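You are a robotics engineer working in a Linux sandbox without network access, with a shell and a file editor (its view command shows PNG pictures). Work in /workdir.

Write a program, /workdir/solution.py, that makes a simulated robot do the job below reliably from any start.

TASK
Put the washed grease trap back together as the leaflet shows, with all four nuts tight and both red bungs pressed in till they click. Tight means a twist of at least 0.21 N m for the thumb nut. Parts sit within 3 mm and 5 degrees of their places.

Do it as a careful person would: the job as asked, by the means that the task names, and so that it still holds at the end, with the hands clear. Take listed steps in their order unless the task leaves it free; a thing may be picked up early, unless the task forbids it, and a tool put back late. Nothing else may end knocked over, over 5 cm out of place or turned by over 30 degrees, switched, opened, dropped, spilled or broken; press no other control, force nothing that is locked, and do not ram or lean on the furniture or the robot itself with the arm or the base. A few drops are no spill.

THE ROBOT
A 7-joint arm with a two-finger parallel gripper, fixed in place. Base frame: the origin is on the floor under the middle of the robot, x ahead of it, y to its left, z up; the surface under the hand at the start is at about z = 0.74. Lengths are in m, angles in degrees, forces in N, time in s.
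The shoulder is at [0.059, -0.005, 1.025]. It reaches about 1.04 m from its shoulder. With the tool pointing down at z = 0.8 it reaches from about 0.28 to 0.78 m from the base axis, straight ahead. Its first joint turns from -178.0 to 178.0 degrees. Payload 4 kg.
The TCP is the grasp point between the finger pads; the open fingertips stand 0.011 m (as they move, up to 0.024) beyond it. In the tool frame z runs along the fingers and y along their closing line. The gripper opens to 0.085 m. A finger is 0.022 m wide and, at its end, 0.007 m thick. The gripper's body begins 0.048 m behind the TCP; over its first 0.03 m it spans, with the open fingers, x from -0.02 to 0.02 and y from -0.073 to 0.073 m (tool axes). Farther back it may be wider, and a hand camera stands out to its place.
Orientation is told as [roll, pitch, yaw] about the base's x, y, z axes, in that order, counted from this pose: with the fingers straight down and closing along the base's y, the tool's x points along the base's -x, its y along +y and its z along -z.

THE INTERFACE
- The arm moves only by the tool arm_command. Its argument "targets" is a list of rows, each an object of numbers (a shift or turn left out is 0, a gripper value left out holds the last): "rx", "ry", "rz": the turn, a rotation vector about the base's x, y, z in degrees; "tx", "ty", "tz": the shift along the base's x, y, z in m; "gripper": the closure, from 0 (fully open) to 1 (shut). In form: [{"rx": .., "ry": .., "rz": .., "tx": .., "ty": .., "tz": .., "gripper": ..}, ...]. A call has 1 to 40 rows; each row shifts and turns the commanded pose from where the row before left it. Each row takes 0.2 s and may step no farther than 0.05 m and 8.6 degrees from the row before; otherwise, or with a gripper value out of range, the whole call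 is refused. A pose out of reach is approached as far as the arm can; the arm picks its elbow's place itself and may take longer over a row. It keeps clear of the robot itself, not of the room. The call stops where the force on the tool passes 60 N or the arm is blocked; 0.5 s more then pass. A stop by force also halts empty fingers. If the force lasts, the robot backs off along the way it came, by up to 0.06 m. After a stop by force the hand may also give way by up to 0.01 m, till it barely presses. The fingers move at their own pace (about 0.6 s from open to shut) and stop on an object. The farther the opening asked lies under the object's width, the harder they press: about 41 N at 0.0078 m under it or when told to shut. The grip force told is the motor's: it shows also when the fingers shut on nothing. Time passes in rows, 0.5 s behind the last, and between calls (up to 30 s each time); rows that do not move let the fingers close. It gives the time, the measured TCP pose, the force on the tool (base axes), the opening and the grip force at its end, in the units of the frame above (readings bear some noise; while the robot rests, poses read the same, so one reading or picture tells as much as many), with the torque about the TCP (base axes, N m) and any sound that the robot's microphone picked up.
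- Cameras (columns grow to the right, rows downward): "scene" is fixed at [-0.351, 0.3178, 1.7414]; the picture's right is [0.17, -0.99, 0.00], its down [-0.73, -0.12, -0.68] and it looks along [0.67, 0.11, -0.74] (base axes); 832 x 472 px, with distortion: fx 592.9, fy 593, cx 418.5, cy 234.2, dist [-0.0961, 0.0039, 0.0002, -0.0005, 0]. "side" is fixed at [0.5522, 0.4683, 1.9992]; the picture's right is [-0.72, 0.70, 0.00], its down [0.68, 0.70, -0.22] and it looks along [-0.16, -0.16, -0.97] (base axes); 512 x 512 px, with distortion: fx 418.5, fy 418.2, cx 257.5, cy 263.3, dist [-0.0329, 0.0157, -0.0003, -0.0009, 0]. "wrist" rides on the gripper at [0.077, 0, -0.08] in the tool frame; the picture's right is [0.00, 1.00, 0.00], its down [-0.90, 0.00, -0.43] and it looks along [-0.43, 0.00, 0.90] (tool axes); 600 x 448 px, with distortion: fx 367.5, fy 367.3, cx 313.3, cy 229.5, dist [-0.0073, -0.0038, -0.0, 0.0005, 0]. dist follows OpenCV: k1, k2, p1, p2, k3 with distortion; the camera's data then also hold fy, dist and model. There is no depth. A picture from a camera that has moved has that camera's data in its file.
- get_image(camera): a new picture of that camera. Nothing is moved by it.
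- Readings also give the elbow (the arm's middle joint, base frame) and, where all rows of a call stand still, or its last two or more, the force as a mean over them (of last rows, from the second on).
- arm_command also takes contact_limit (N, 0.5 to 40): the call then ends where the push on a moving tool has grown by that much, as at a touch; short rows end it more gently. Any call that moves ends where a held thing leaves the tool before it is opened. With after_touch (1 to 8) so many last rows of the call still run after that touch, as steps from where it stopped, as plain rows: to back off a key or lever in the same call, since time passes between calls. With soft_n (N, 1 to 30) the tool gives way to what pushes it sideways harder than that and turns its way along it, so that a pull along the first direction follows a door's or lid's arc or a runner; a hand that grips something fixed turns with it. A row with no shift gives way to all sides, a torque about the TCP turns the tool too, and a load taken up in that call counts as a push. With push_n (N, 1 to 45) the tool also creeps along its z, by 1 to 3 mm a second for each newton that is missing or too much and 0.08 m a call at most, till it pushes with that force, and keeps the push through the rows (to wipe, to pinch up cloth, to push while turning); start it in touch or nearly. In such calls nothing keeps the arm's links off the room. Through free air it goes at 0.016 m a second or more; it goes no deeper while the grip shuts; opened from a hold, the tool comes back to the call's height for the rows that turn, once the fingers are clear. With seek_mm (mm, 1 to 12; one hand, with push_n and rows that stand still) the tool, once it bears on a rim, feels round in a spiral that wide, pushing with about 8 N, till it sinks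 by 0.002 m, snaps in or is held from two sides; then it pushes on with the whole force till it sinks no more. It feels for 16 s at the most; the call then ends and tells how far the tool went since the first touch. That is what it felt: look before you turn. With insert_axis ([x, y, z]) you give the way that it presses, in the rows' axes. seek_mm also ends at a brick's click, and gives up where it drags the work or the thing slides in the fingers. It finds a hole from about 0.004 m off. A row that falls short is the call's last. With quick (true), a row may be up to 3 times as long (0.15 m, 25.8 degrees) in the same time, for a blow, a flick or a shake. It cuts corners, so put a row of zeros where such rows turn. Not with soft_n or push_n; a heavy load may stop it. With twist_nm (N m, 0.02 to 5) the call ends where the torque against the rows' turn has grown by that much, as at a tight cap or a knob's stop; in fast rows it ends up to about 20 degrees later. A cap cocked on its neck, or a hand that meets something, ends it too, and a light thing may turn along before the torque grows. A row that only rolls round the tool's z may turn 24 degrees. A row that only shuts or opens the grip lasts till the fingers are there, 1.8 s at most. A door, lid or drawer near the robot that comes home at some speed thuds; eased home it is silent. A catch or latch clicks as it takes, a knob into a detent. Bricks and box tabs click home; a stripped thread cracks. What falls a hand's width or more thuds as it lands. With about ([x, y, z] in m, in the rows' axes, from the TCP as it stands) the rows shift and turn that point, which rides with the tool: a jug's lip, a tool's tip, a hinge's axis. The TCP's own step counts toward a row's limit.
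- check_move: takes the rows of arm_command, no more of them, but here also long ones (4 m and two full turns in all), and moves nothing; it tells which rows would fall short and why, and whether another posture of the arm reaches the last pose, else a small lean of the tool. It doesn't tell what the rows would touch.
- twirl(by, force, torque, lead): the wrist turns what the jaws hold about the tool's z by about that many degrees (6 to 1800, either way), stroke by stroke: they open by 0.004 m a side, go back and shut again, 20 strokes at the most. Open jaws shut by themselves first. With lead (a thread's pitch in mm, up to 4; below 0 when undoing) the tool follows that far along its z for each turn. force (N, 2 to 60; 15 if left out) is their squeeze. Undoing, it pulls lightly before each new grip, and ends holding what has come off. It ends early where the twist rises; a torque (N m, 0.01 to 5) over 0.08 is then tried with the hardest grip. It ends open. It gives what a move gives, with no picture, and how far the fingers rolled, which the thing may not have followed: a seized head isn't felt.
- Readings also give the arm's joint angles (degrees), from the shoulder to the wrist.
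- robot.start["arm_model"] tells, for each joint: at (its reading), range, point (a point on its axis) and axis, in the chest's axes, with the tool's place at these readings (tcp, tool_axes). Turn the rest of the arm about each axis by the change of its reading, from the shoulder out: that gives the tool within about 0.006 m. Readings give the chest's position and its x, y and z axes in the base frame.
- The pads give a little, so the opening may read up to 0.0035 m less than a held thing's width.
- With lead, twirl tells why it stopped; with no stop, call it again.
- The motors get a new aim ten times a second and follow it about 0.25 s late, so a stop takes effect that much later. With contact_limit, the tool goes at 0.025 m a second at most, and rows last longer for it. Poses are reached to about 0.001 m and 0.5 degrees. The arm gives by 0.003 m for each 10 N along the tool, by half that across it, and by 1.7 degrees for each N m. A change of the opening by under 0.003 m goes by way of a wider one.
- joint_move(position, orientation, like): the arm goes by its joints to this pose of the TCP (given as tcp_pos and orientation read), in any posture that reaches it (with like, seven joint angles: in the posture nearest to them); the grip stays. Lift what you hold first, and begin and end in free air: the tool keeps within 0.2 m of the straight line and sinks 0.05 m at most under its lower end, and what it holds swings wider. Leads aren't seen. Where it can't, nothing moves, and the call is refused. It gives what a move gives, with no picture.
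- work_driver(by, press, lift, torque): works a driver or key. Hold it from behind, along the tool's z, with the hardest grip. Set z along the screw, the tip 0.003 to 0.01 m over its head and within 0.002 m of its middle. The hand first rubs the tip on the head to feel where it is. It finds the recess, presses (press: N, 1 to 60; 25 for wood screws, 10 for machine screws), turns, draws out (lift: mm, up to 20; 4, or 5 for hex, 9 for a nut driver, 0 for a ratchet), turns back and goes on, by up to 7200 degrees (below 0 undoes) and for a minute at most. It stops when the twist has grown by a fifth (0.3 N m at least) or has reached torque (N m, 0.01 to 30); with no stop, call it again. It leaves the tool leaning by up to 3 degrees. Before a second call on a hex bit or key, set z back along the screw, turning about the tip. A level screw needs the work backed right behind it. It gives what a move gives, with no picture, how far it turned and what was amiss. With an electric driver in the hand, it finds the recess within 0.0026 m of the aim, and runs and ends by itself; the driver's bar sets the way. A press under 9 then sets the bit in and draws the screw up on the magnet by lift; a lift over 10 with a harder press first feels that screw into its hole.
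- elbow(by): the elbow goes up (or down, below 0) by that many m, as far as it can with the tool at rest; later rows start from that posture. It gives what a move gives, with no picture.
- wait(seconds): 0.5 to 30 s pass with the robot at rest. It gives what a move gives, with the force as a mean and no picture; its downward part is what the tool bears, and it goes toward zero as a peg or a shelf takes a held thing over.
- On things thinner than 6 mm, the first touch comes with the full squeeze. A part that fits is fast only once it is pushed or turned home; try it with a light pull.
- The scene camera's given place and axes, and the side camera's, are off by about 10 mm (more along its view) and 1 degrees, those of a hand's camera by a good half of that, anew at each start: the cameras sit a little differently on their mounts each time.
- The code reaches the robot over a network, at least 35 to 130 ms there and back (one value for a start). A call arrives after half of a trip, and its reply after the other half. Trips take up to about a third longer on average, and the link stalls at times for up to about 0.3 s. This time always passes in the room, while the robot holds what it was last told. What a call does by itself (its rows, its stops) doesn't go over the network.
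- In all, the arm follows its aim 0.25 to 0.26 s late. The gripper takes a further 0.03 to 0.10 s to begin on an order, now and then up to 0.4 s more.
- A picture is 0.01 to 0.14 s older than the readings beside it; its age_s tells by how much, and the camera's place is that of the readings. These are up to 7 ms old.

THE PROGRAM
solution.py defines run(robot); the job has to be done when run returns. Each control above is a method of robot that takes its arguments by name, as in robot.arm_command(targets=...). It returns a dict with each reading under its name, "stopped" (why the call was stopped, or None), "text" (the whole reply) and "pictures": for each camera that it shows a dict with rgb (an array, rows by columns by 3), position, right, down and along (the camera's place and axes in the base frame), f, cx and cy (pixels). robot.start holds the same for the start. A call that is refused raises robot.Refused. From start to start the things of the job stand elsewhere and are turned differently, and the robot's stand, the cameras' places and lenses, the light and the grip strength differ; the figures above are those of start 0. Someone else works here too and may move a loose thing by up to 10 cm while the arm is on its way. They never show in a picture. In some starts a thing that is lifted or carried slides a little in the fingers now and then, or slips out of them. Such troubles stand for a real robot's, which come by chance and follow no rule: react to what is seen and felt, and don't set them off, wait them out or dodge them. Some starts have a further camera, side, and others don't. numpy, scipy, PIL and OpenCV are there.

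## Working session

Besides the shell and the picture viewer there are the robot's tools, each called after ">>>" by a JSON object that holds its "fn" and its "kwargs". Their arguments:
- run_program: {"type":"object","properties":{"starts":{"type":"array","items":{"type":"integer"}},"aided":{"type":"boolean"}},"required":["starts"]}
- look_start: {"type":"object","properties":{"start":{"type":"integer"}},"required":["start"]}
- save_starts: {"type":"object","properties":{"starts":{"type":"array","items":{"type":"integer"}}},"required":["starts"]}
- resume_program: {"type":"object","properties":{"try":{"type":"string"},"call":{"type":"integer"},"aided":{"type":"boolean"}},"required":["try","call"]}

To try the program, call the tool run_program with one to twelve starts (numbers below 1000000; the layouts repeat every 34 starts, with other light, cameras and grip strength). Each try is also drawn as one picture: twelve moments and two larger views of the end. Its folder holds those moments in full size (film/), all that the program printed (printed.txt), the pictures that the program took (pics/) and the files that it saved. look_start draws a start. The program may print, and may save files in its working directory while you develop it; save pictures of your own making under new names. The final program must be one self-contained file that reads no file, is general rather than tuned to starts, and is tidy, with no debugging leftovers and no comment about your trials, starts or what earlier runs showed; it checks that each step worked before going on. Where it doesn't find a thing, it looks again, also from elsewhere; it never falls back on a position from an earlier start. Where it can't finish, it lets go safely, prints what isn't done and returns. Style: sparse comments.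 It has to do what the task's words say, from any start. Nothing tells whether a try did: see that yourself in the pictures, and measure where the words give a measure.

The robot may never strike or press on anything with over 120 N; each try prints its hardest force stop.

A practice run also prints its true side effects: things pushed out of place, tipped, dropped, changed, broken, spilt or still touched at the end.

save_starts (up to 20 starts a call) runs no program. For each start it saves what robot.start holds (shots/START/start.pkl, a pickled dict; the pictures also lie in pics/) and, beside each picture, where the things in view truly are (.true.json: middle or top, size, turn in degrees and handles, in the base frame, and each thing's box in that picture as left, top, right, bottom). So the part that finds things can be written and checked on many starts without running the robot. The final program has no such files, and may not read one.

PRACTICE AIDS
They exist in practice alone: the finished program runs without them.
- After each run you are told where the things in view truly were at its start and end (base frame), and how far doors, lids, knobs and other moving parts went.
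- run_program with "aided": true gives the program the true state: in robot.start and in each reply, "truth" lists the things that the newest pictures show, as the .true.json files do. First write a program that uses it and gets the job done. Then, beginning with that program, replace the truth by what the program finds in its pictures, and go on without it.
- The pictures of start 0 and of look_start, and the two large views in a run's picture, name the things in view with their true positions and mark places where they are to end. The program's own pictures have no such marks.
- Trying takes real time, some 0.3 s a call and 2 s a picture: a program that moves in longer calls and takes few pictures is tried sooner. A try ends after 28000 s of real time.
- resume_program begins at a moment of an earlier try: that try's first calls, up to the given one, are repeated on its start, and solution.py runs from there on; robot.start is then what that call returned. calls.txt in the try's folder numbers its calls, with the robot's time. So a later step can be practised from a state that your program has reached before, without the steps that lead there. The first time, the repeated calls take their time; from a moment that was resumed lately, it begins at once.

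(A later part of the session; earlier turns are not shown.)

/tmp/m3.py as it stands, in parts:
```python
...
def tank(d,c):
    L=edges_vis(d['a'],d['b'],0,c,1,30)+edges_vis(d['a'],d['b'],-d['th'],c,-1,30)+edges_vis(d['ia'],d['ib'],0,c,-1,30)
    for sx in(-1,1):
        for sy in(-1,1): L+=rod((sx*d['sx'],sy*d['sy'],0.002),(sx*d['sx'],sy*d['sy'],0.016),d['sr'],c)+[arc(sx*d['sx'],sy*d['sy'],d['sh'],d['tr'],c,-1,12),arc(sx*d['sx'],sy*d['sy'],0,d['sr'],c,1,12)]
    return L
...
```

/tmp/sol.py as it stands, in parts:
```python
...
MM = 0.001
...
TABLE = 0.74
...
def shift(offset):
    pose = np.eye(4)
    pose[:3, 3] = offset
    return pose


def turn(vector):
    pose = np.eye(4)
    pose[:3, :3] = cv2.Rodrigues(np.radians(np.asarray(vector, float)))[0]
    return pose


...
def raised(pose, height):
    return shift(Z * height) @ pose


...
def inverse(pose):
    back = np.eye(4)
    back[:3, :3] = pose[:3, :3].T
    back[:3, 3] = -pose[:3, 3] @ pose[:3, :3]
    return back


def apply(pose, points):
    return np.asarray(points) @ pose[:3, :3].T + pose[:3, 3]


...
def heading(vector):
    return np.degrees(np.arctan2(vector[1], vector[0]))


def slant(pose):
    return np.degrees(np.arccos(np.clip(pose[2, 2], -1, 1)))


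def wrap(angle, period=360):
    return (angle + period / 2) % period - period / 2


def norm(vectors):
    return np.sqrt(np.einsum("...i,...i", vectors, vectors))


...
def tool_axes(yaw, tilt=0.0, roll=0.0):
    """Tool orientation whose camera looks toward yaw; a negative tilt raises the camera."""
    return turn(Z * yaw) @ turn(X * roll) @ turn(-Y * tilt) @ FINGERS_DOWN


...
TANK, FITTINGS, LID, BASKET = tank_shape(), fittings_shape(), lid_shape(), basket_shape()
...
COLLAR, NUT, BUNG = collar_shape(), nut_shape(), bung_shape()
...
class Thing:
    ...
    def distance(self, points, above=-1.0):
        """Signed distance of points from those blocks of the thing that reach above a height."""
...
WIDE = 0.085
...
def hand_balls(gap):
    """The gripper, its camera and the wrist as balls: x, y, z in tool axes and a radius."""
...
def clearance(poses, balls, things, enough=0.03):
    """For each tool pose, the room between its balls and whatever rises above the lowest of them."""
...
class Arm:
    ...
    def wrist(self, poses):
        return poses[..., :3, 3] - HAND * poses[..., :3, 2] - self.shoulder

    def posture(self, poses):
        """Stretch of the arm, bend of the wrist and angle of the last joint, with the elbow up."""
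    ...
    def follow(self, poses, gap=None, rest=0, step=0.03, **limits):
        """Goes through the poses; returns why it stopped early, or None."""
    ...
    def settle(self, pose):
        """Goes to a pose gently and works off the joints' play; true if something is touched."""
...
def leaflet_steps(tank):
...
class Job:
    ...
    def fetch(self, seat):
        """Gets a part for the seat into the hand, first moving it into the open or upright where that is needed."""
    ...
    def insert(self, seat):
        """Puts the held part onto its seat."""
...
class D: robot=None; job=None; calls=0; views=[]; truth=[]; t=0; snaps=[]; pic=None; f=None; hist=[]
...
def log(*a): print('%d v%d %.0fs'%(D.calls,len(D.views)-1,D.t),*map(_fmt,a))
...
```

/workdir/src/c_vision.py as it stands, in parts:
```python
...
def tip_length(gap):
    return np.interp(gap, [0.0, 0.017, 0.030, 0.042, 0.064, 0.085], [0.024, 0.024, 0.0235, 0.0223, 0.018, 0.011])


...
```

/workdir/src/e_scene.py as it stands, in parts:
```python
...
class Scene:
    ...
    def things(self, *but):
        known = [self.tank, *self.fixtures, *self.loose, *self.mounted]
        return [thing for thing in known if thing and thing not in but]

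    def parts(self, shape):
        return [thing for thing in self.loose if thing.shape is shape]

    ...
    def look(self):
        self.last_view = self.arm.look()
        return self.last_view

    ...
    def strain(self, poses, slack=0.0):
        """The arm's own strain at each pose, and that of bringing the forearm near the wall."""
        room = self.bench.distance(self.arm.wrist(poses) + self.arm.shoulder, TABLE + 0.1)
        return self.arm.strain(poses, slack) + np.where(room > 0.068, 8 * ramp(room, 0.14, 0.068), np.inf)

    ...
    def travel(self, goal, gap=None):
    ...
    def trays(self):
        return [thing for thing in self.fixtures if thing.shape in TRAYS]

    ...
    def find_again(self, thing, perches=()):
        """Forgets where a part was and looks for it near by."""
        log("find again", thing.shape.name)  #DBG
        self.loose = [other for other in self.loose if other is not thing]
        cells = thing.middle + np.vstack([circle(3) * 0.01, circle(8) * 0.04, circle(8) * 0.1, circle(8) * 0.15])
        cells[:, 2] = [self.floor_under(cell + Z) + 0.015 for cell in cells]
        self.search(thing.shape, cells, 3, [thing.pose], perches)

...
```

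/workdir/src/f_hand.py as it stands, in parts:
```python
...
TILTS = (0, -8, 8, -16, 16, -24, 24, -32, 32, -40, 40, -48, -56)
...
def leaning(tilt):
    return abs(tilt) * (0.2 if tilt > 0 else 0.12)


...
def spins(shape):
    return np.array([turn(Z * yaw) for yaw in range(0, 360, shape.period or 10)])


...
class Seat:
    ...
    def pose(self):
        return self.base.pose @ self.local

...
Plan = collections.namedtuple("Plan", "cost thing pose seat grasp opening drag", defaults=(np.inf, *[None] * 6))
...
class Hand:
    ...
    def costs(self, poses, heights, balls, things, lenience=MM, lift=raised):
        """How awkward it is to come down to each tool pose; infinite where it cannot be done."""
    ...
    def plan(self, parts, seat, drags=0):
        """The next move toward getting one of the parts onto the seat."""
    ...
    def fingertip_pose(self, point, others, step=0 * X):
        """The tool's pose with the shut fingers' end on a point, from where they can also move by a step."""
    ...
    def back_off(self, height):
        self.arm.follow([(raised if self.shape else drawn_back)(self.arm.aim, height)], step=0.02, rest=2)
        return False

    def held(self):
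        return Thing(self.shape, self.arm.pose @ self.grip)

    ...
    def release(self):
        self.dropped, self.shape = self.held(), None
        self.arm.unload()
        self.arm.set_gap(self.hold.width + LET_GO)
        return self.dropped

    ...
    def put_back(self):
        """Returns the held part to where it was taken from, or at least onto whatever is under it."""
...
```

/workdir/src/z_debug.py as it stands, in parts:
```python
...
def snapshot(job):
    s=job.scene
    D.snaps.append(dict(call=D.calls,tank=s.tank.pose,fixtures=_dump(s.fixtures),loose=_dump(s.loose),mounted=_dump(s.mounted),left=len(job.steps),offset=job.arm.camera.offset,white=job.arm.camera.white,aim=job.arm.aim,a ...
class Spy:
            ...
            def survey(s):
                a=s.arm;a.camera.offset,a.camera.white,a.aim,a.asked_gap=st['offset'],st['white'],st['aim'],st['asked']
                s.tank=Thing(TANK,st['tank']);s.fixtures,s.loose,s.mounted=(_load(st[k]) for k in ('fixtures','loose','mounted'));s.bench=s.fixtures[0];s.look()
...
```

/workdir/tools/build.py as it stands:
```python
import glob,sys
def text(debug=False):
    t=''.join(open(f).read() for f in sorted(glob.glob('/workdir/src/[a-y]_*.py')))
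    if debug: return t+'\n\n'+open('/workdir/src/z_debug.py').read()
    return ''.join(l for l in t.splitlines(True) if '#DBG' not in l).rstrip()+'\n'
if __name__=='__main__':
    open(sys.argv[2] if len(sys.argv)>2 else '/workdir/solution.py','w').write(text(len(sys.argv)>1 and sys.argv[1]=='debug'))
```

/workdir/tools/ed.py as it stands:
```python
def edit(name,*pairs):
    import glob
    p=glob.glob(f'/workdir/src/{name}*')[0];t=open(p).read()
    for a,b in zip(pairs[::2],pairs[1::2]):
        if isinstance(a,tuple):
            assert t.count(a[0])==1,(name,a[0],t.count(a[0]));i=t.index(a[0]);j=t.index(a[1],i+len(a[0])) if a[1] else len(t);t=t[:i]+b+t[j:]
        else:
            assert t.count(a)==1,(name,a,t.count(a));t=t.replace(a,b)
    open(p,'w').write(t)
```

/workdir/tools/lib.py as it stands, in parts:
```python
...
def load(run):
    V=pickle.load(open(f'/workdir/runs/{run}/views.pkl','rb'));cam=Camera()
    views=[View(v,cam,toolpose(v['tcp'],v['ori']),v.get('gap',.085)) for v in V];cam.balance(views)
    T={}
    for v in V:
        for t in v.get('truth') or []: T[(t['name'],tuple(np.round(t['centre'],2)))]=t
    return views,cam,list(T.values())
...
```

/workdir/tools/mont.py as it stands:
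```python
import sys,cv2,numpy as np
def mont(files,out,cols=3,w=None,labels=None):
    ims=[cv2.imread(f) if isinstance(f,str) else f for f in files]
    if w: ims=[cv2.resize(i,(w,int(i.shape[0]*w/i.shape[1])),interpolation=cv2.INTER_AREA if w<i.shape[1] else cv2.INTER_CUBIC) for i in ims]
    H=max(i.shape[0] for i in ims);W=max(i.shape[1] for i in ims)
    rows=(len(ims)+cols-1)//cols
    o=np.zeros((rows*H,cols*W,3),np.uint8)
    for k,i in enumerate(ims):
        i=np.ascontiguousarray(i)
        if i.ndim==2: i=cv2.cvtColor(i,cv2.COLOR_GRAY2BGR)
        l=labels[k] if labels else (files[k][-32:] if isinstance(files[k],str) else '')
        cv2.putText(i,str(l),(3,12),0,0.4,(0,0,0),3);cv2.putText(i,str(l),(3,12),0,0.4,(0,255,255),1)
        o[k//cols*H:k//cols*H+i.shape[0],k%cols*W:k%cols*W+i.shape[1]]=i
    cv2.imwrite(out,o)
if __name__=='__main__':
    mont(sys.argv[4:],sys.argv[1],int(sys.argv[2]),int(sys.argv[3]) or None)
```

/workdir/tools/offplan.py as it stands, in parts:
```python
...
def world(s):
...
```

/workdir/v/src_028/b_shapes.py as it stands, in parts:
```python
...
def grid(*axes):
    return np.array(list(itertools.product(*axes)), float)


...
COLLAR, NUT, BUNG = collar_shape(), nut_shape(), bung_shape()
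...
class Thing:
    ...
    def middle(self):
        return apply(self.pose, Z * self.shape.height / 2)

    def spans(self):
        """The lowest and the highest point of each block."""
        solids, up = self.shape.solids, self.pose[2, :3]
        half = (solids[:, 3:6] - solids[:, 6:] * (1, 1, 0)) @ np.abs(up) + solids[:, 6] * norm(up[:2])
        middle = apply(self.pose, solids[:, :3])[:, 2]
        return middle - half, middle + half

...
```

```bash
cd /workdir; export OMP_NUM_THREADS=1 OPENBLAS_NUM_THREADS=1; cat > /tmp/l5.py <<'E'
import sys;sys.path.insert(0,'/workdir/tools')
from offplan import *
r,j=world(5);sc=j.scene;h=j.hand;a=j.arm
n=min(sc.parts(NUT),key=lambda t:norm(t.place-[.643,.508,.74]))
print('shoulder',a.shoulder,'nut',n.place,'reach',norm((n.place-a.shoulder)[:2]),'in tank',apply(inverse(sc.tank.pose),n.place),'shoulder in tank',apply(inverse(sc.tank.pose),a.shoulder))
for t in sc.things(n): 
    if t.distance(n.middle,.745)<.15: print(t.shape.name,t.distance(n.middle,.745),apply(inverse(sc.tank.pose),t.place))
E
python3 /tmp/l5.py; ls shots/5/pics shots/39/pics; python3 tools/mont.py v/a.png 2 750 shots/5/pics/*scene.png shots/39/pics/*scene.png shots/33/pics/*scene.png shots/33/pics/*wrist.png; python3 - <<'E'
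import json,glob
for s in (5,39,6):
    f=glob.glob(f'/workdir/shots/{s}/pics/*scene*.true.json')[0];d=json.load(open(f));d=d if isinstance(d,list) else d['things']
    print(s,[(t['name'].split()[-1],t['centre'][:2]) for t in d if 'nut' in t['name'] or 'tank' in t['name']])
E
```

```text
shoulder [0.06  0.    1.025] nut [0.643 0.508 0.74 ] reach 0.7736092147768945 in tank [0.072 0.125 0.   ] shoulder in tank [ 0.011 -0.647  0.284]
tank 0.04785370138772237 [-0.  0.  0.]
leaflet 0.09576054942934391 [0.085 0.231 0.005]
shots/39/pics:
000_scene.json
000_scene.png
000_scene.true.json
000_side.json
000_side.png
000_side.true.json
000_wrist.json
000_wrist.png
000_wrist.true.json

shots/5/pics:
000_scene.json
000_scene.png
000_scene.true.json
000_side.json
000_side.png
000_side.true.json
000_wrist.json
000_wrist.png
000_wrist.true.json
5 [('tank', [0.504, 0.47]), ('nut', [0.302, 0.455]), ('nut', [0.444, 0.35]), ('nut', [0.643, 0.508])]
39 [('tank', [0.504, 0.47]), ('nut', [0.302, 0.455]), ('nut', [0.444, 0.35]), ('nut', [0.643, 0.508])]
6 [('tank', [0.41, 0.542]), ('nut', [0.301, 0.455]), ('nut', [0.197, 0.385]), ('nut', [0.081, 0.505])]
```

View /workdir/v/a.png

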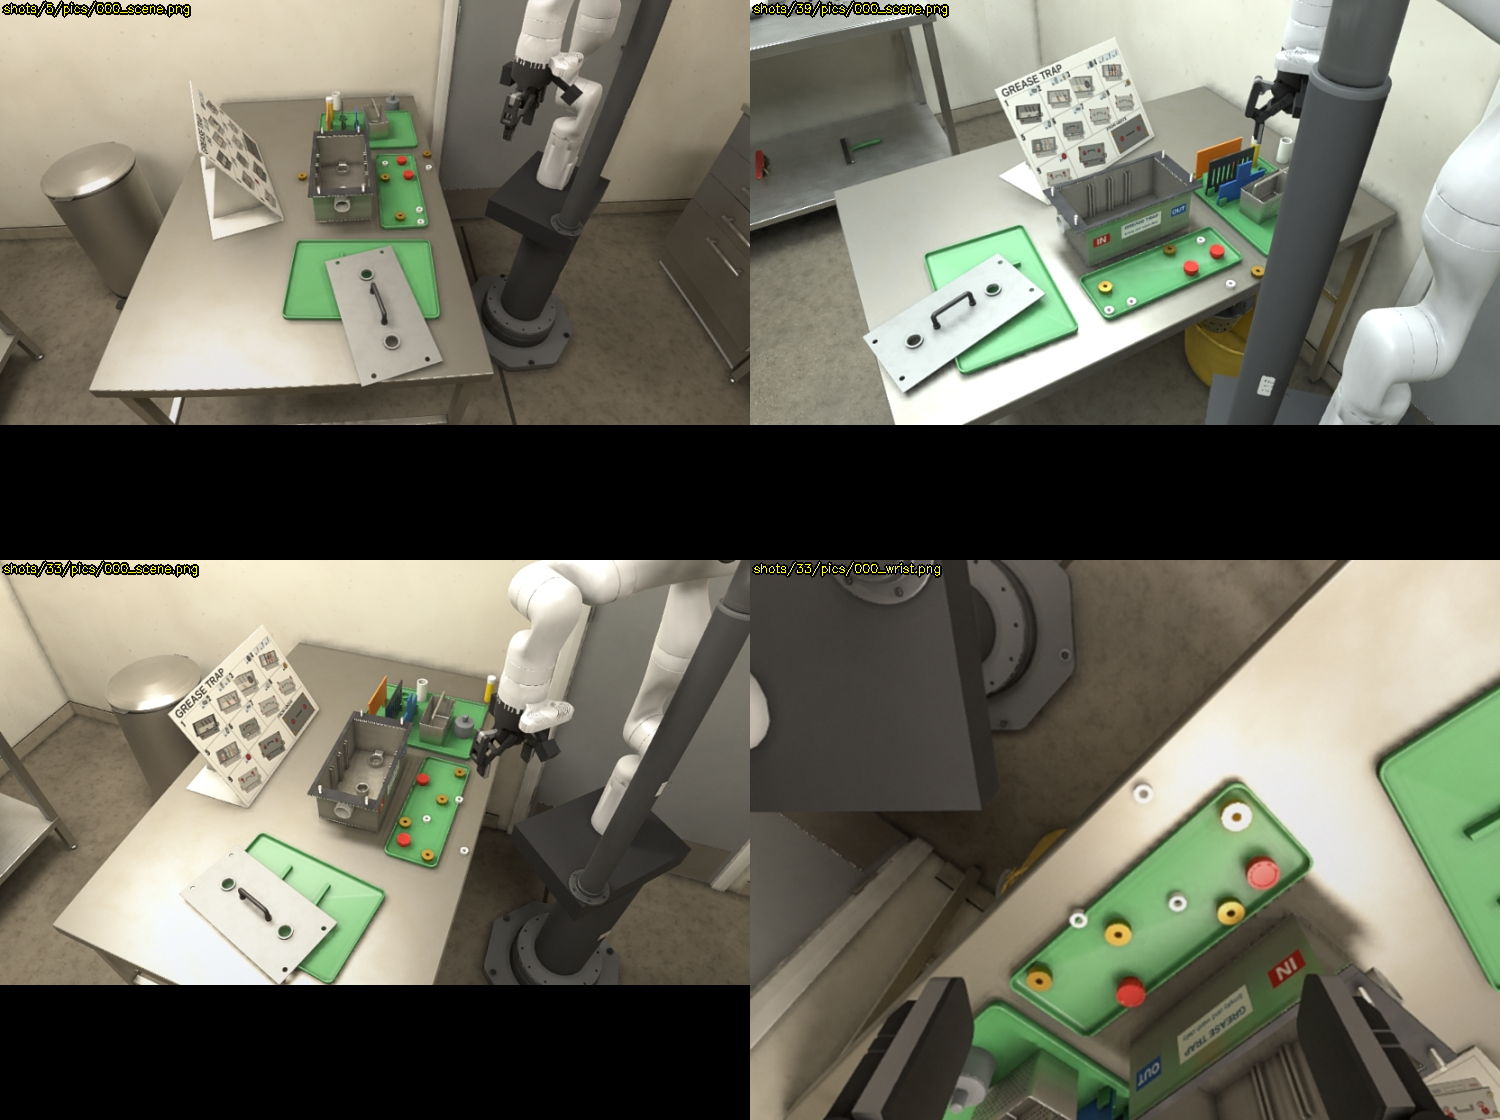

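```bash
cd /workdir; export OMP_NUM_THREADS=1 OPENBLAS_NUM_THREADS=1; cat >> /tmp/l5.py <<'E'
steps=leaflet_steps(sc.tank);O=[sc.tank,*sc.fixtures,Thing(LID,steps[7].pose)]
for dy in (0,.022,.044):
  P=n.place+sc.tank.pose[:3,1]*dy
  for gap,h0,off in ((0,.015,.008),(.03,.015,.008),(.045,.015,.008),(.06,.015,.008),(.085,.015,.008),(.0345,.009,None),(.0345,.0018,None)):
    best=[]
    for yaw in range(0,360,10):
      for side in ((1,-1) if gap and off else (0,)):
        end=Y*side*(gap/2+.0035)+Z*tip_length(gap)
        p=P+Z*(h0+.002)+sc.tank.pose[:3,1]*(off or .004)
        T=np.array([shift(p)@turn(apply(turn(Z*(heading(P-a.shoulder)+d)),-Y*l))@tool_axes(yaw)@shift(-end) for d in (-60,-30,0,30,60) for l in range(4,30,1)])
        T=T[norm(a.wrist(T))<.7335]
        if len(T):
            c=clearance(T,hand_balls(gap)[hand_balls(gap)[:,2]<0],O);k=c.argmax();best.append((round(c[k]*1000,1),round(wrap(yaw-heading(P-a.shoulder))),side,round(180-slant(T[k]))))
    print(dy,gap,h0,sorted(best)[-3:])
E
python3 /tmp/l5.py | sed 's/np.float64//g'
```

```text
shoulder [0.06  0.    1.025] nut [0.643 0.508 0.74 ] reach 0.7736092147768945 in tank [0.072 0.125 0.   ] shoulder in tank [ 0.011 -0.647  0.284]
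tank 0.04785370138772237 [-0.  0.  0.]
leaflet 0.09576054942934391 [0.085 0.231 0.005]
0 0 0.015 [((-8.4), 169, 0, 9), ((-8.3), -161, 0, 9), ((-8.3), 179, 0, 9)]
0 0.03 0.015 [((-7.3), 159, 1, 12), ((-7.2), -161, -1, 12), ((-5.1), -151, -1, 23)]
0 0.045 0.015 [((-7.3), -161, -1, 23), ((-5.5), -141, -1, 26), ((-4.9), -151, -1, 25)]
0 0.06 0.015 [((-5.7), 139, 1, 13), ((-4.8), -151, -1, 26), ((-2.2), -141, -1, 28)]
0 0.085 0.015 [((4.1), 109, 1, 20), ((4.4), -81, -1, 21), ((4.4), 99, 1, 21)]
0 0.0345 0.009 [((-12.9), 109, 0, 11), ((-12.0), 179, 0, 20), ((-11.3), 169, 0, 18)]
0 0.0345 0.0018 [((-10.5), -161, 0, 8), ((-10.5), 169, 0, 8), ((-10.5), 179, 0, 8)]
0.022 0 0.015 [((-9.4), -141, 0, 15), ((-8.2), 139, 0, 13), ((-6.1), -131, 0, 15)]
0.022 0.03 0.015 [((0.3), -121, -1, 18), ((1.0), 139, 1, 15), ((2.0), -131, -1, 18)]
0.022 0.045 0.015 [((3.8), 79, 1, 20), ((4.6), 139, 1, 16), ((5.3), -131, -1, 19)]
0.022 0.06 0.015 [((9.3), 89, 1, 22), ((9.7), -81, -1, 22), ((9.7), 99, 1, 22)]
0.022 0.085 0.015 [((18.1), -111, -1, 24), ((18.3), -101, -1, 25), ((18.3), 79, 1, 25)]
0.022 0.0345 0.009 [((-10.7), -131, 0, 14), ((-10.4), -121, 0, 29), ((-9.7), 139, 0, 14)]
0.022 0.0345 0.0018 [((-10.4), -141, 0, 29), ((-10.4), -121, 0, 29), ((-9.2), 139, 0, 29)]
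0.044 0 0.015 [((5.2), 139, 0, 17), ((5.4), -121, 0, 20), ((5.9), -131, 0, 20)]
0.044 0.03 0.015 [((14.3), -111, -1, 23), ((14.7), 129, 1, 19), ((15.3), -121, -1, 23)]
0.044 0.045 0.015 [((19.6), -91, -1, 25), ((19.6), 89, 1, 25), ((20.1), -121, -1, 24)]
0.044 0.06 0.015 [((23.3), 79, 1, 27), ((24.0), -121, -1, 26), ((24.3), -111, -1, 26)]
0.044 0.085 0.015 [((22.5), -131, -1, 29), ((23.2), -111, -1, 29), ((27.4), -121, -1, 26)]
0.044 0.0345 0.009 [((2.3), -131, 0, 19), ((2.3), 129, 0, 19), ((4.7), -121, 0, 19)]
0.044 0.0345 0.0018 [((2.1), -111, 0, 19), ((4.1), 129, 0, 16), ((5.8), -121, 0, 19)]
```

```bash
cd /workdir; ls -d runs/022*; awk '/debug layer/{f=1} f' runs/022*/solution.py | awk '/END left/{g=1;next} g' | cut -c1-220 | grep -v RESUME | head -50; tail -n 45 runs/022*/printed.txt | cut -c1-190 | grep -v '^\.\.\.'
```

```text
runs/022_start33
go 476.1 [0.2841, 0.2991, 0.7758] [0.36, -0.58, -2.46] [0.03, -0.01, -0.11] 0.0177 [([0.282, 0.303, 0.754], 2)] 
w 480.8 [0.2841, 0.2992, 0.776] [-0.01, -0.58, -1.85] [0.12, -0.13, -0.08] 0.0177 [([0.282, 0.303, 0.752], 2)] 
w 485.4 [0.284, 0.2991, 0.7764] [0.04, -0.8, -0.17] [0.02, -0.05, -0.12] 0.0172 [([0.282, 0.303, 0.75], 0)] 
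w 490.0 [0.284, 0.2991, 0.7764] [0.14, -0.32, 0.48] [0.01, -0.02, -0.11] 0.017 [([0.282, 0.303, 0.75], 0)] 
go 491.1 [0.2845, 0.3002, 0.783] [0.27, -0.05, 1.87] [0.01, 0.02, -0.02] 0.0092 [([0.281, 0.303, 0.75], 0)] stopped in row 3: the held thing left th
w 495.8 [0.2845, 0.3003, 0.783] [-0.08, 0.04, -0.03] [0.02, 0.04, -0.05] 0.0092 [([0.281, 0.303, 0.75], 0)] 
w 500.4 [0.2845, 0.3003, 0.783] [-0.02, 0.02, -0.06] [0.01, -0.01, 0.02] 0.0092 [([0.281, 0.303, 0.75], 0)] 
w 505.0 [0.2845, 0.3003, 0.783] [-0.11, -0.03, 0.0] [-0.01, 0.01, 0.0] 0.0092 [([0.281, 0.303, 0.75], 0)] 
go 507.8 [0.2854, 0.3004, 0.784] [0.08, 0.15, 0.09] [0.01, 0.0, 0.01] 0.0092 [([0.281, 0.303, 0.75], 0)] 
go 510.7 [0.2844, 0.2999, 0.7832] [-0.23, 0.06, 0.05] [-0.01, 0.0, 0.01] 0.0092 [([0.281, 0.303, 0.75], 0)] 
go 513.5 [0.2844, 0.301, 0.7828] [-0.32, -0.16, -0.01] [-0.02, 0.02, 0.02] 0.0092 [([0.281, 0.303, 0.75], 0)] 
go 516.3 [0.2844, 0.3004, 0.7832] [-0.15, -0.02, 0.25] [-0.02, 0.0, 0.03] 0.0092 [([0.281, 0.303, 0.75], 0)] 
go 517.8 [0.2848, 0.2998, 0.7888] [-0.07, -0.13, 0.12] [-0.03, -0.03, 0.01] 0.0092 [([0.281, 0.303, 0.75], 0)] 
```

```bash
cd /workdir; export OMP_NUM_THREADS=1 OPENBLAS_NUM_THREADS=1; cat > /tmp/e.py <<'E'
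import sys;sys.path.insert(0,'/workdir/tools')
from ed import edit
edit('f_',('            if after.thing or np.isinf(best.cost):','    def plan(self'),'''            top = np.r_[thing.middle[:2], thing.spans()[1].max()]
            for gap, lead in ((0.0, 0.12), (WIDE, radius / 0.05)) if after.thing or np.isinf(best.cost) else ():
                pose = self.fingertip_pose(top + step * lead, others, step, gap)
                if pose is not None:
                    best = Plan(min(after.cost, 500), thing, grasp=pose, opening=gap, drag=step)
                    break
        return best

''',
('    def fingertip_pose','        if not arm.settle(raised(pose, 4'),'''    def fingertip_pose(self, point, others, step=0 * X, gap=0.0):
        """The tool's pose with the shut fingers, or one open finger, on a point from where it can move by a step."""
        options = []
        for tilt, roll in grid((0, -8), (16, -16, 21, -21, 26, -26)) if gap else grid(TILTS, [0]):
            end = np.array([0.01 * np.sign(tilt), -(gap / 2 + 5 * MM) * np.sign(roll), tip_length(gap)])
            poses = shift(point) @ spins(BUNG) @ tool_axes(0, tilt, roll) @ shift(-end)
            cost = sum(self.costs(shift(way) @ poses, (3 * MM, 0.03), hand_balls(gap), others) for way in (0 * X, step))
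            options.append((cost.min() + 2 * leaning(tilt), poses[cost.argmin()]))
        cost, pose = min(options, key=first)
        return pose if np.isfinite(cost) else None

    def drag(self, pose, gap, step):
        arm = self.arm
        self.scene.travel(raised(pose, 0.03), gap)
''','under the shut fingers, after','under a fingertip, after')
edit('g_','hand.drag(plan.grasp, plan.drag)','hand.drag(plan.grasp, plan.opening, plan.drag)')
E
python3 /tmp/e.py; python3 -c "
import sys;sys.path.insert(0,'tools')
from lib import *
print(tool_axes(0,0,20)[:3,1])"; python3 tools/offplan.py 5 | cut -c1-400; cat tools/mk.py; sed -n '/def tray_shape/,/return/p' src/b_shapes.py
```

```text
[0.    0.94  0.342]
5: sta7(-32) car4(-24) bel1(-8) ora23(-24) blu8(-16) bla8(-16) bas1 lid3(-15) col8 col17(-8) col21(8) col34D>14(-8) nut6 nut12(-8) nut31(-32) nut!THE HAND CANNOT  bun2 bun3 t192 [731 101  21 145]
import sys;sys.path.insert(0,'/workdir/tools')
import build
open('/workdir/solution.py','w').write(build.text(True)+'\n'+''.join(open(a).read() for a in sys.argv[1:]))
def tray_shape(hy):
    shape = Shape("tray", 13.5, colour="green")
    shape.frame(170.5, hy, 13.5, corner=15, step=12)
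    shape.paint(grid(range(-150, 151, 30), (12 - hy, hy - 12), [4]), Z)
    shape.block(170.5, hy, 0, 4)
    for side in (-1, 1):
        shape.block(1.5, hy, 0, 14, x=side * 169)
        shape.block(170.5, 1.5, 0, 14, y=side * (hy - 1.5))
    return shape
```

```bash
cd /workdir; export OMP_NUM_THREADS=1 OPENBLAS_NUM_THREADS=1; head -7 /tmp/l5.py > /tmp/l6.py; cat >> /tmp/l6.py <<'E'
steps=leaflet_steps(sc.tank);O=[sc.tank,*sc.fixtures]+[Thing(s.shape,s.pose) for s in steps[7:15]]
step=sc.tank.pose[:3,1]*.022;point=np.r_[n.middle[:2],n.spans()[1].max()]+step*.28;gap=WIDE
for tilt, roll in grid((0, -8,8), (16, -16, 21, -21, 26, -26)):
    end = np.array([0.01 * np.sign(tilt), -(gap / 2 + 5 * MM) * np.sign(roll), tip_length(gap)])
    poses = shift(point) @ spins(BUNG) @ tool_axes(0, tilt, roll) @ shift(-end)
    ok=np.isfinite(sc.strain(poses,.005))
    if ok.any():
        c=clearance(raised(poses[ok],.003),hand_balls(gap),O);k=c.argmax();P=poses[ok][k];print(tilt,roll,ok.sum(),c[k],np.array(a.posture(P)),why(raised(P,.003),hand_balls(gap),O),why(raised(P,.03),hand_balls(gap),O))
E
python3 /tmp/l6.py | cut -c1-250
```

```text
shoulder [0.06  0.    1.025] nut [0.643 0.508 0.74 ] reach 0.7736092147768945 in tank [0.072 0.125 0.   ] shoulder in tank [ 0.011 -0.647  0.284]
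tank 0.04785370138772237 [-0.  0.  0.]
leaflet 0.09576054942934391 [0.085 0.231 0.005]
0.0 21.0 9 0.0008669934257818646 [ 0.73  70.997 42.108] [('tank', 0.9, array([-10., -45., -90.,  16.])), ('lid', 1.3, array([-10., -45., -90.,  16.]))] [('tank', 0.1, array([-10., -58., -76.,  13.])), ('lid', -0.9, array([-10., -58., -76.,  13.]))]
0.0 -21.0 9 -0.0018686381304205118 [  0.728  69.209 -44.088] [('tank', -1.9, array([-10.,  45., -90.,  16.])), ('lid', -1.4, array([-10.,  45., -90.,  16.]))] [('tank', -3.1, array([-10.,  58., -76.,  13.])), ('lid', -4.4, array([-10.,  58., -76.,  1
0.0 26.0 12 -0.004296868389264798 [ 0.723 68.2   26.625] [('tank', -1.3, array([-50.,  -8., -94.,  14.])), ('lid', -4.3, array([-50.,  -8., -94.,  14.]))] [('tank', -0.3, array([-10., -58., -76.,  13.])), ('lid', -0.4, array([-10., -58., -76.,  13.])
0.0 -26.0 12 -0.0042675450229312135 [  0.735  82.335 -23.541] [('tank', -1.3, array([-50.,   8., -94.,  14.])), ('lid', -4.3, array([-50.,   8., -94.,  14.]))] [('tank', -1.0, array([-10.,  58., -76.,  13.])), ('lid', -1.1, array([-10.,  58., -76.,  
-8.0 16.0 7 0.003699526089386146 [ 0.734 73.241 82.922] [] [('tank', 1.2, array([-10., -61., -64.,  12.])), ('lid', -0.2, array([-10., -58., -76.,  13.]))]
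-8.0 -16.0 7 0.004905287934716581 [  0.735  76.077 -84.971] [] [('tank', 2.0, array([-10.,  61., -64.,  12.])), ('lid', 0.9, array([-10.,  58., -76.,  13.]))]
-8.0 21.0 10 -0.003000433394748451 [ 0.711 56.403 97.296] [('tank', -3.0, array([-10., -45., -90.,  16.])), ('lid', -2.2, array([-10., -45., -90.,  16.]))] [('tank', -5.4, array([-10., -58., -76.,  13.])), ('lid', -6.7, array([-10., -58., -76.,  13.]
-8.0 -21.0 10 -0.002064180167945528 [   0.731   71.424 -120.422] [('tank', -1.9, array([ 10.,  45., -90.,  16.])), ('lid', -2.1, array([ 83.,   0., -88.,  28.]))] [('tank', -4.2, array([ 10.,  61., -64.,  12.])), ('lid', -5.0, array([ 10.,  58., -76.
-8.0 26.0 12 -0.008756139273877122 [ 0.686 45.194 38.327] [('tank', -6.9, array([-10., -45., -90.,  16.])), ('lid', -8.8, array([-50.,  -8., -94.,  14.]))] [('tank', -6.9, array([-10., -58., -76.,  13.])), ('lid', -7.0, array([-10., -58., -76.,  13.]
-8.0 -26.0 13 -0.008285211756318158 [  0.693  49.535 -28.335] [('tank', -7.3, array([-10.,  45., -90.,  16.])), ('lid', -8.3, array([-50.,   8., -94.,  14.]))] [('tank', -7.4, array([-10.,  58., -76.,  13.])), ('lid', -7.5, array([-10.,  58., -76.,  
8.0 16.0 7 0.004905287934716581 [ 0.735 76.077 95.029] [] [('tank', 2.0, array([ 10., -61., -64.,  12.])), ('lid', 0.9, array([ 10., -58., -76.,  13.]))]
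8.0 -16.0 7 0.003699526089386146 [  0.734  73.241 -97.078] [] [('tank', 1.2, array([ 10.,  61., -64.,  12.])), ('lid', -0.2, array([ 10.,  58., -76.,  13.]))]
8.0 21.0 10 -0.0018953144607440058 [ 0.731 71.424 59.578] [('tank', -1.9, array([-10., -45., -90.,  16.])), ('lid', -1.7, array([-10., -45., -90.,  16.]))] [('tank', -4.2, array([-10., -61., -64.,  12.])), ('lid', -5.0, array([-10., -58., -76.,  13.]
8.0 -21.0 10 -0.003000433394748451 [  0.711  56.403 -82.704] [('tank', -3.0, array([ 10.,  45., -90.,  16.])), ('lid', -2.2, array([ 10.,  45., -90.,  16.]))] [('tank', -5.4, array([ 10.,  58., -76.,  13.])), ('lid', -6.7, array([ 10.,  58., -76.,  1
8.0 26.0 12 -0.0023585934806400356 [ 0.736 81.934 38.928] [('tank', -2.4, array([-10., -45., -90.,  16.])), ('lid', -1.3, array([-10., -45., -90.,  16.]))] [('tank', -4.0, array([-10., -58., -76.,  13.])), ('lid', -4.7, array([-10., -58., -76.,  13.]
8.0 -26.0 11 -0.006837778697133968 [  0.732  75.902 -38.6  ] [('tank', -6.8, array([-10.,  45., -90.,  16.])), ('lid', -5.3, array([-10.,  45., -90.,  16.]))] [('tank', -8.2, array([-10.,  58., -76.,  13.])), ('lid', -9.6, array([-10.,  58., -76.,  1
```

```bash
cd /workdir; export OMP_NUM_THREADS=1 OPENBLAS_NUM_THREADS=1; cat > /tmp/e.py <<'E'
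import sys;sys.path.insert(0,'/workdir/tools')
from ed import edit
edit('f_',('        options = []\n        for tilt, roll in grid((0, -8)','            options.append((cost.min() + 2'),'''        options, balls, rolls = [], hand_balls(gap), np.arange(14, 29, 2)
        for tilt, roll in grid((0, -8, 8), [*rolls, *-rolls]) if gap else grid(TILTS, [0]):
            end = np.array([0.01 * np.sign(tilt), -(gap / 2 + 5 * MM) * np.sign(roll), tip_length(gap)])
            poses = shift(point) @ spins(BUNG) @ tool_axes(0, tilt, roll) @ shift(-end)
            cost = self.costs(poses, (3 * MM, 0.03), balls, others)
            cost += self.costs(shift(step) @ poses, (3 * MM, 0.03), balls, others, 5 * MM if gap else MM)
''','2 * leaning(tilt), poses[cost.argmin()]))\n        cost, pose = min','2 * leaning(tilt), poses[cost.argmin()]))\n        cost, pose = min')
E
python3 /tmp/e.py; head -7 /tmp/l5.py > /tmp/l6.py; cat >> /tmp/l6.py <<'E'
steps=leaflet_steps(sc.tank);sc.mounted=[Thing(s.shape,s.pose) for s in steps[7:15]];sc.loose=[n,*sc.parts(BUNG)]
for _ in range(8):
    t=time.time();p=h.plan([n],steps[15],_);w=p.grasp if p.drag is not None else p.pose@p.grasp
    print(apply(inverse(sc.tank.pose),n.place),p.cost,p.opening,p.drag,180-slant(w),norm(a.wrist(w)),p.seat is steps[15],round(time.time()-t),flush=True)
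    if p.drag is None: break
    n.pose=shift(p.drag)@n.pose
E
python3 /tmp/l6.py | cut -c1-250
```

```text
shoulder [0.06  0.    1.025] nut [0.643 0.508 0.74 ] reach 0.7736092147768945 in tank [0.072 0.125 0.   ] shoulder in tank [ 0.011 -0.647  0.284]
tank 0.04785370138772237 [-0.  0.  0.]
leaflet 0.09576054942934391 [0.085 0.231 0.005]
[0.072 0.125 0.   ] 500 0.085 [0.016 0.016 0.   ] 17.841679738976353 0.7268645131859667 False 52
[0.073 0.147 0.   ] 67.18392587566433 0.085 [0.02  0.008 0.   ] 29.031290951512517 0.6925220119196066 False 39
[0.081 0.167 0.   ] 43.84332367893446 0.0455 None 24.000000000000085 0.7344555103210774 True 23
```

```bash
cd /workdir; cat > tools/exp_wedge.py <<'E'
def _tr(word, p):
    D.job.scene.look()
    c = min((t for t in D.truth if word in t['name']), key=lambda t: norm(p - t['centre']), default=None)
    return c and (apply(inverse(D.job.scene.bench.pose), c['centre']) / MM, c['tilt'])
def _assemble(self):
    s, h, a = self.scene, self.hand, self.arm
    s.survey(); self.steps = steps = leaflet_steps(s.tank); snapshot(self)
    far = max(s.parts(NUT), key=lambda t: norm(t.place - a.shoulder))
    if norm((far.place - a.shoulder)[:2]) > 0.75:
        parts = s.parts
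        s.parts = lambda shape: [t for t in parts(shape) if norm((t.place - a.shoulder)[:2]) > 0.7]
        self.fetch(steps[15]); log('got it', h.held()); h.put_back(); h.release(); h.back_off(.06)
        return
    c = min(s.parts(COLLAR), key=lambda t: min(tr.distance(t.middle, TABLE + 0.008) for tr in s.trays()))
    tray = min(s.trays(), key=lambda t: t.distance(c.middle)); way = s.bench.pose[:3, 0]
    log('collar in tray', apply(inverse(tray.pose), c.middle) / MM, 'tray', apply(inverse(s.bench.pose), tray.place) / MM, 'tank', apply(inverse(s.bench.pose), s.tank.place) / MM)
    pose = shift(np.r_[c.middle[:2], TABLE + 3 * MM + tip_length(0)] - way * 0.024) @ tool_axes(heading(way) + 90)
    s.travel(raised(pose, 0.05), 0.0); log(_tr('collar', c.middle)); a.settle(pose)
    for i in range(22):
        a.follow([shift(way * 2.5 * MM) @ a.aim], rest=2)
        log(i, a.force, apply(inverse(s.bench.pose), a.pose[:3, 3]) / MM, _tr('collar', c.middle))
        if norm(a.force) > 14: break
    a.follow([shift(-way * 0.01) @ a.aim]); h.back_off(0.08); log(_tr('collar', c.middle), _tr('tank', c.middle))
    s.find_again(c)
Job.assemble = _assemble
E
python3 tools/mk.py tools/exp_wedge.py
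```

```text
(no output)
```

>>> {"fn": "run_program", "kwargs": {"starts": [33,5], "aided": true}}

```text
start 33: the program ran to its end; ended at 130 s after 84 calls; force stops 0; side effects: none; picture: runs/030_start33/film.png
truly, at the start (base frame, m): grease trap tank middle [0.427, 0.496, 0.808], turned -42.0 degrees; strainer basket middle [0.546, 0.218, 0.794], turned 45.0 degrees; slotted black baffle middle [0.636, 0.313, 0.795], turned 45.0 degrees; blue weir baffle middle [0.603, 0.279, 0.795], turned 45.0 degrees; orange outlet baffle middle [0.67, 0.347, 0.795], turned 45.0 degrees; enzyme cartridge middle [0.605, -0.002, 0.784], turned -13.0 degrees; white standpipe middle [0.695, 0.187, 0.777], turned -4.0 degrees; grey trap bell middle [0.502, 0.154, 0.777], turned -133.0 degrees; grease trap lid middle [0.198, 0.847, 0.777], turned 27.0 degrees; nylon collar middle [0.282, 0.302, 0.749], turned -45.0 degrees; nylon collar middle [0.263, 0.405, 0.748], turned 180.0 degrees; nylon collar middle [0.146, 0.37, 0.744], turned 149.0 degrees; nylon collar middle [0.44, 0.103, 0.744], turned 143.0 degrees; thumb nut middle [0.297, 0.343, 0.751], turned 45.0 degrees; thumb nut middle [0.272, 0.46, 0.751], turned 112.0 degrees; thumb nut middle [0.165, 0.457, 0.751], turned 107.0 degrees
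truly, at the end (base frame, m): grease trap tank middle [0.428, 0.496, 0.808], turned -42.0 degrees; strainer basket middle [0.546, 0.218, 0.794], turned 45.0 degrees; slotted black baffle middle [0.636, 0.313, 0.795], turned 45.0 degrees; blue weir baffle middle [0.603, 0.279, 0.795], turned 45.0 degrees; orange outlet baffle middle [0.67, 0.347, 0.795], turned 45.0 degrees; enzyme cartridge middle [0.605, -0.002, 0.784], turned -13.0 degrees; white standpipe middle [0.695, 0.187, 0.777], turned -4.0 degrees; grey trap bell middle [0.502, 0.154, 0.777], turned -133.0 degrees; grease trap lid middle [0.198, 0.847, 0.777], turned 27.0 degrees; nylon collar middle [0.313, 0.333, 0.749], turned -42.0 degrees; nylon collar middle [0.288, 0.435, 0.748], turned -177.0 degrees; nylon collar middle [0.146, 0.37, 0.744], turned 149.0 degrees; nylon collar middle [0.44, 0.103, 0.744], turned 143.0 degrees; thumb nut middle [0.324, 0.374, 0.751], turned 47.0 degrees; thumb nut middle [0.293, 0.489, 0.751], turned 115.0 degrees; thumb nut middle [0.187, 0.48, 0.751], turned 111.0 degrees
The grease trap is back together.
84 v37 130s END left 18 real 139 cpu 27.5

start 5: the program ran to its end; ended at 154 s after 42 calls; force stops 0; side effects: none; picture: runs/030_start5/film.png
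truly, at the start (base frame, m): grease trap tank middle [0.504, 0.47, 0.808], turned -44.0 degrees; strainer basket middle [0.66, 0.15, 0.794], turned -128.0 degrees; slotted black baffle middle [0.721, 0.251, 0.795], turned 45.0 degrees; blue weir baffle middle [0.687, 0.218, 0.795], turned 45.0 degrees; orange outlet baffle middle [0.755, 0.285, 0.795], turned 45.0 degrees; enzyme cartridge middle [0.842, 0.197, 0.788], turned -148.0 degrees; white standpipe middle [0.891, 0.117, 0.773], turned -86.0 degrees; grey trap bell middle [0.721, -0.02, 0.773], turned -41.0 degrees; grease trap lid middle [0.154, 0.713, 0.776], turned -31.0 degrees; nylon collar middle [0.282, 0.395, 0.748], turned 160.0 degrees; nylon collar middle [0.497, 0.289, 0.748], turned -7.0 degrees; nylon collar middle [0.25, 0.432, 0.748], turned 139.0 degrees; nylon collar middle [0.383, 0.209, 0.744], turned 172.0 degrees; thumb nut middle [0.302, 0.455, 0.751], turned -157.0 degrees; thumb nut middle [0.444, 0.35, 0.751], turned -50.0 degrees; thumb nut middle [0.643, 0.508, 0.747], turned 24.0 degrees
truly, at the end (base frame, m): grease trap tank middle [0.504, 0.47, 0.808], turned -44.0 degrees; strainer basket middle [0.66, 0.15, 0.794], turned -128.0 degrees; slotted black baffle middle [0.721, 0.251, 0.795], turned 45.0 degrees; blue weir baffle middle [0.687, 0.218, 0.795], turned 45.0 degrees; orange outlet baffle middle [0.755, 0.285, 0.795], turned 45.0 degrees; enzyme cartridge middle [0.842, 0.197, 0.788], turned -148.0 degrees; white standpipe middle [0.891, 0.117, 0.773], turned -86.0 degrees; grey trap bell middle [0.721, -0.02, 0.773], turned -41.0 degrees; grease trap lid middle [0.154, 0.713, 0.776], turned -31.0 degrees; nylon collar middle [0.282, 0.395, 0.748], turned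 160.0 degrees; nylon collar middle [0.497, 0.289, 0.748], turned -7.0 degrees; nylon collar middle [0.25, 0.432, 0.748], turned 139.0 degrees; nylon collar middle [0.383, 0.209, 0.744], turned 172.0 degrees; thumb nut middle [0.302, 0.455, 0.751], turned -157.0 degrees; thumb nut middle [0.444, 0.35, 0.751], turned -50.0 degrees; thumb nut middle [0.638, 0.504, 0.747], turned 24.0 degrees
Not done (the hand cannot get at it). Still to fit: standpipe, cartridge, bell, orange baffle, blue baffle, black baffle, basket, lid, collar, collar, collar, collar, nut, nut, nut, nut, bung, bung.
42 v14 154s END left 18 real 184 cpu 103
```

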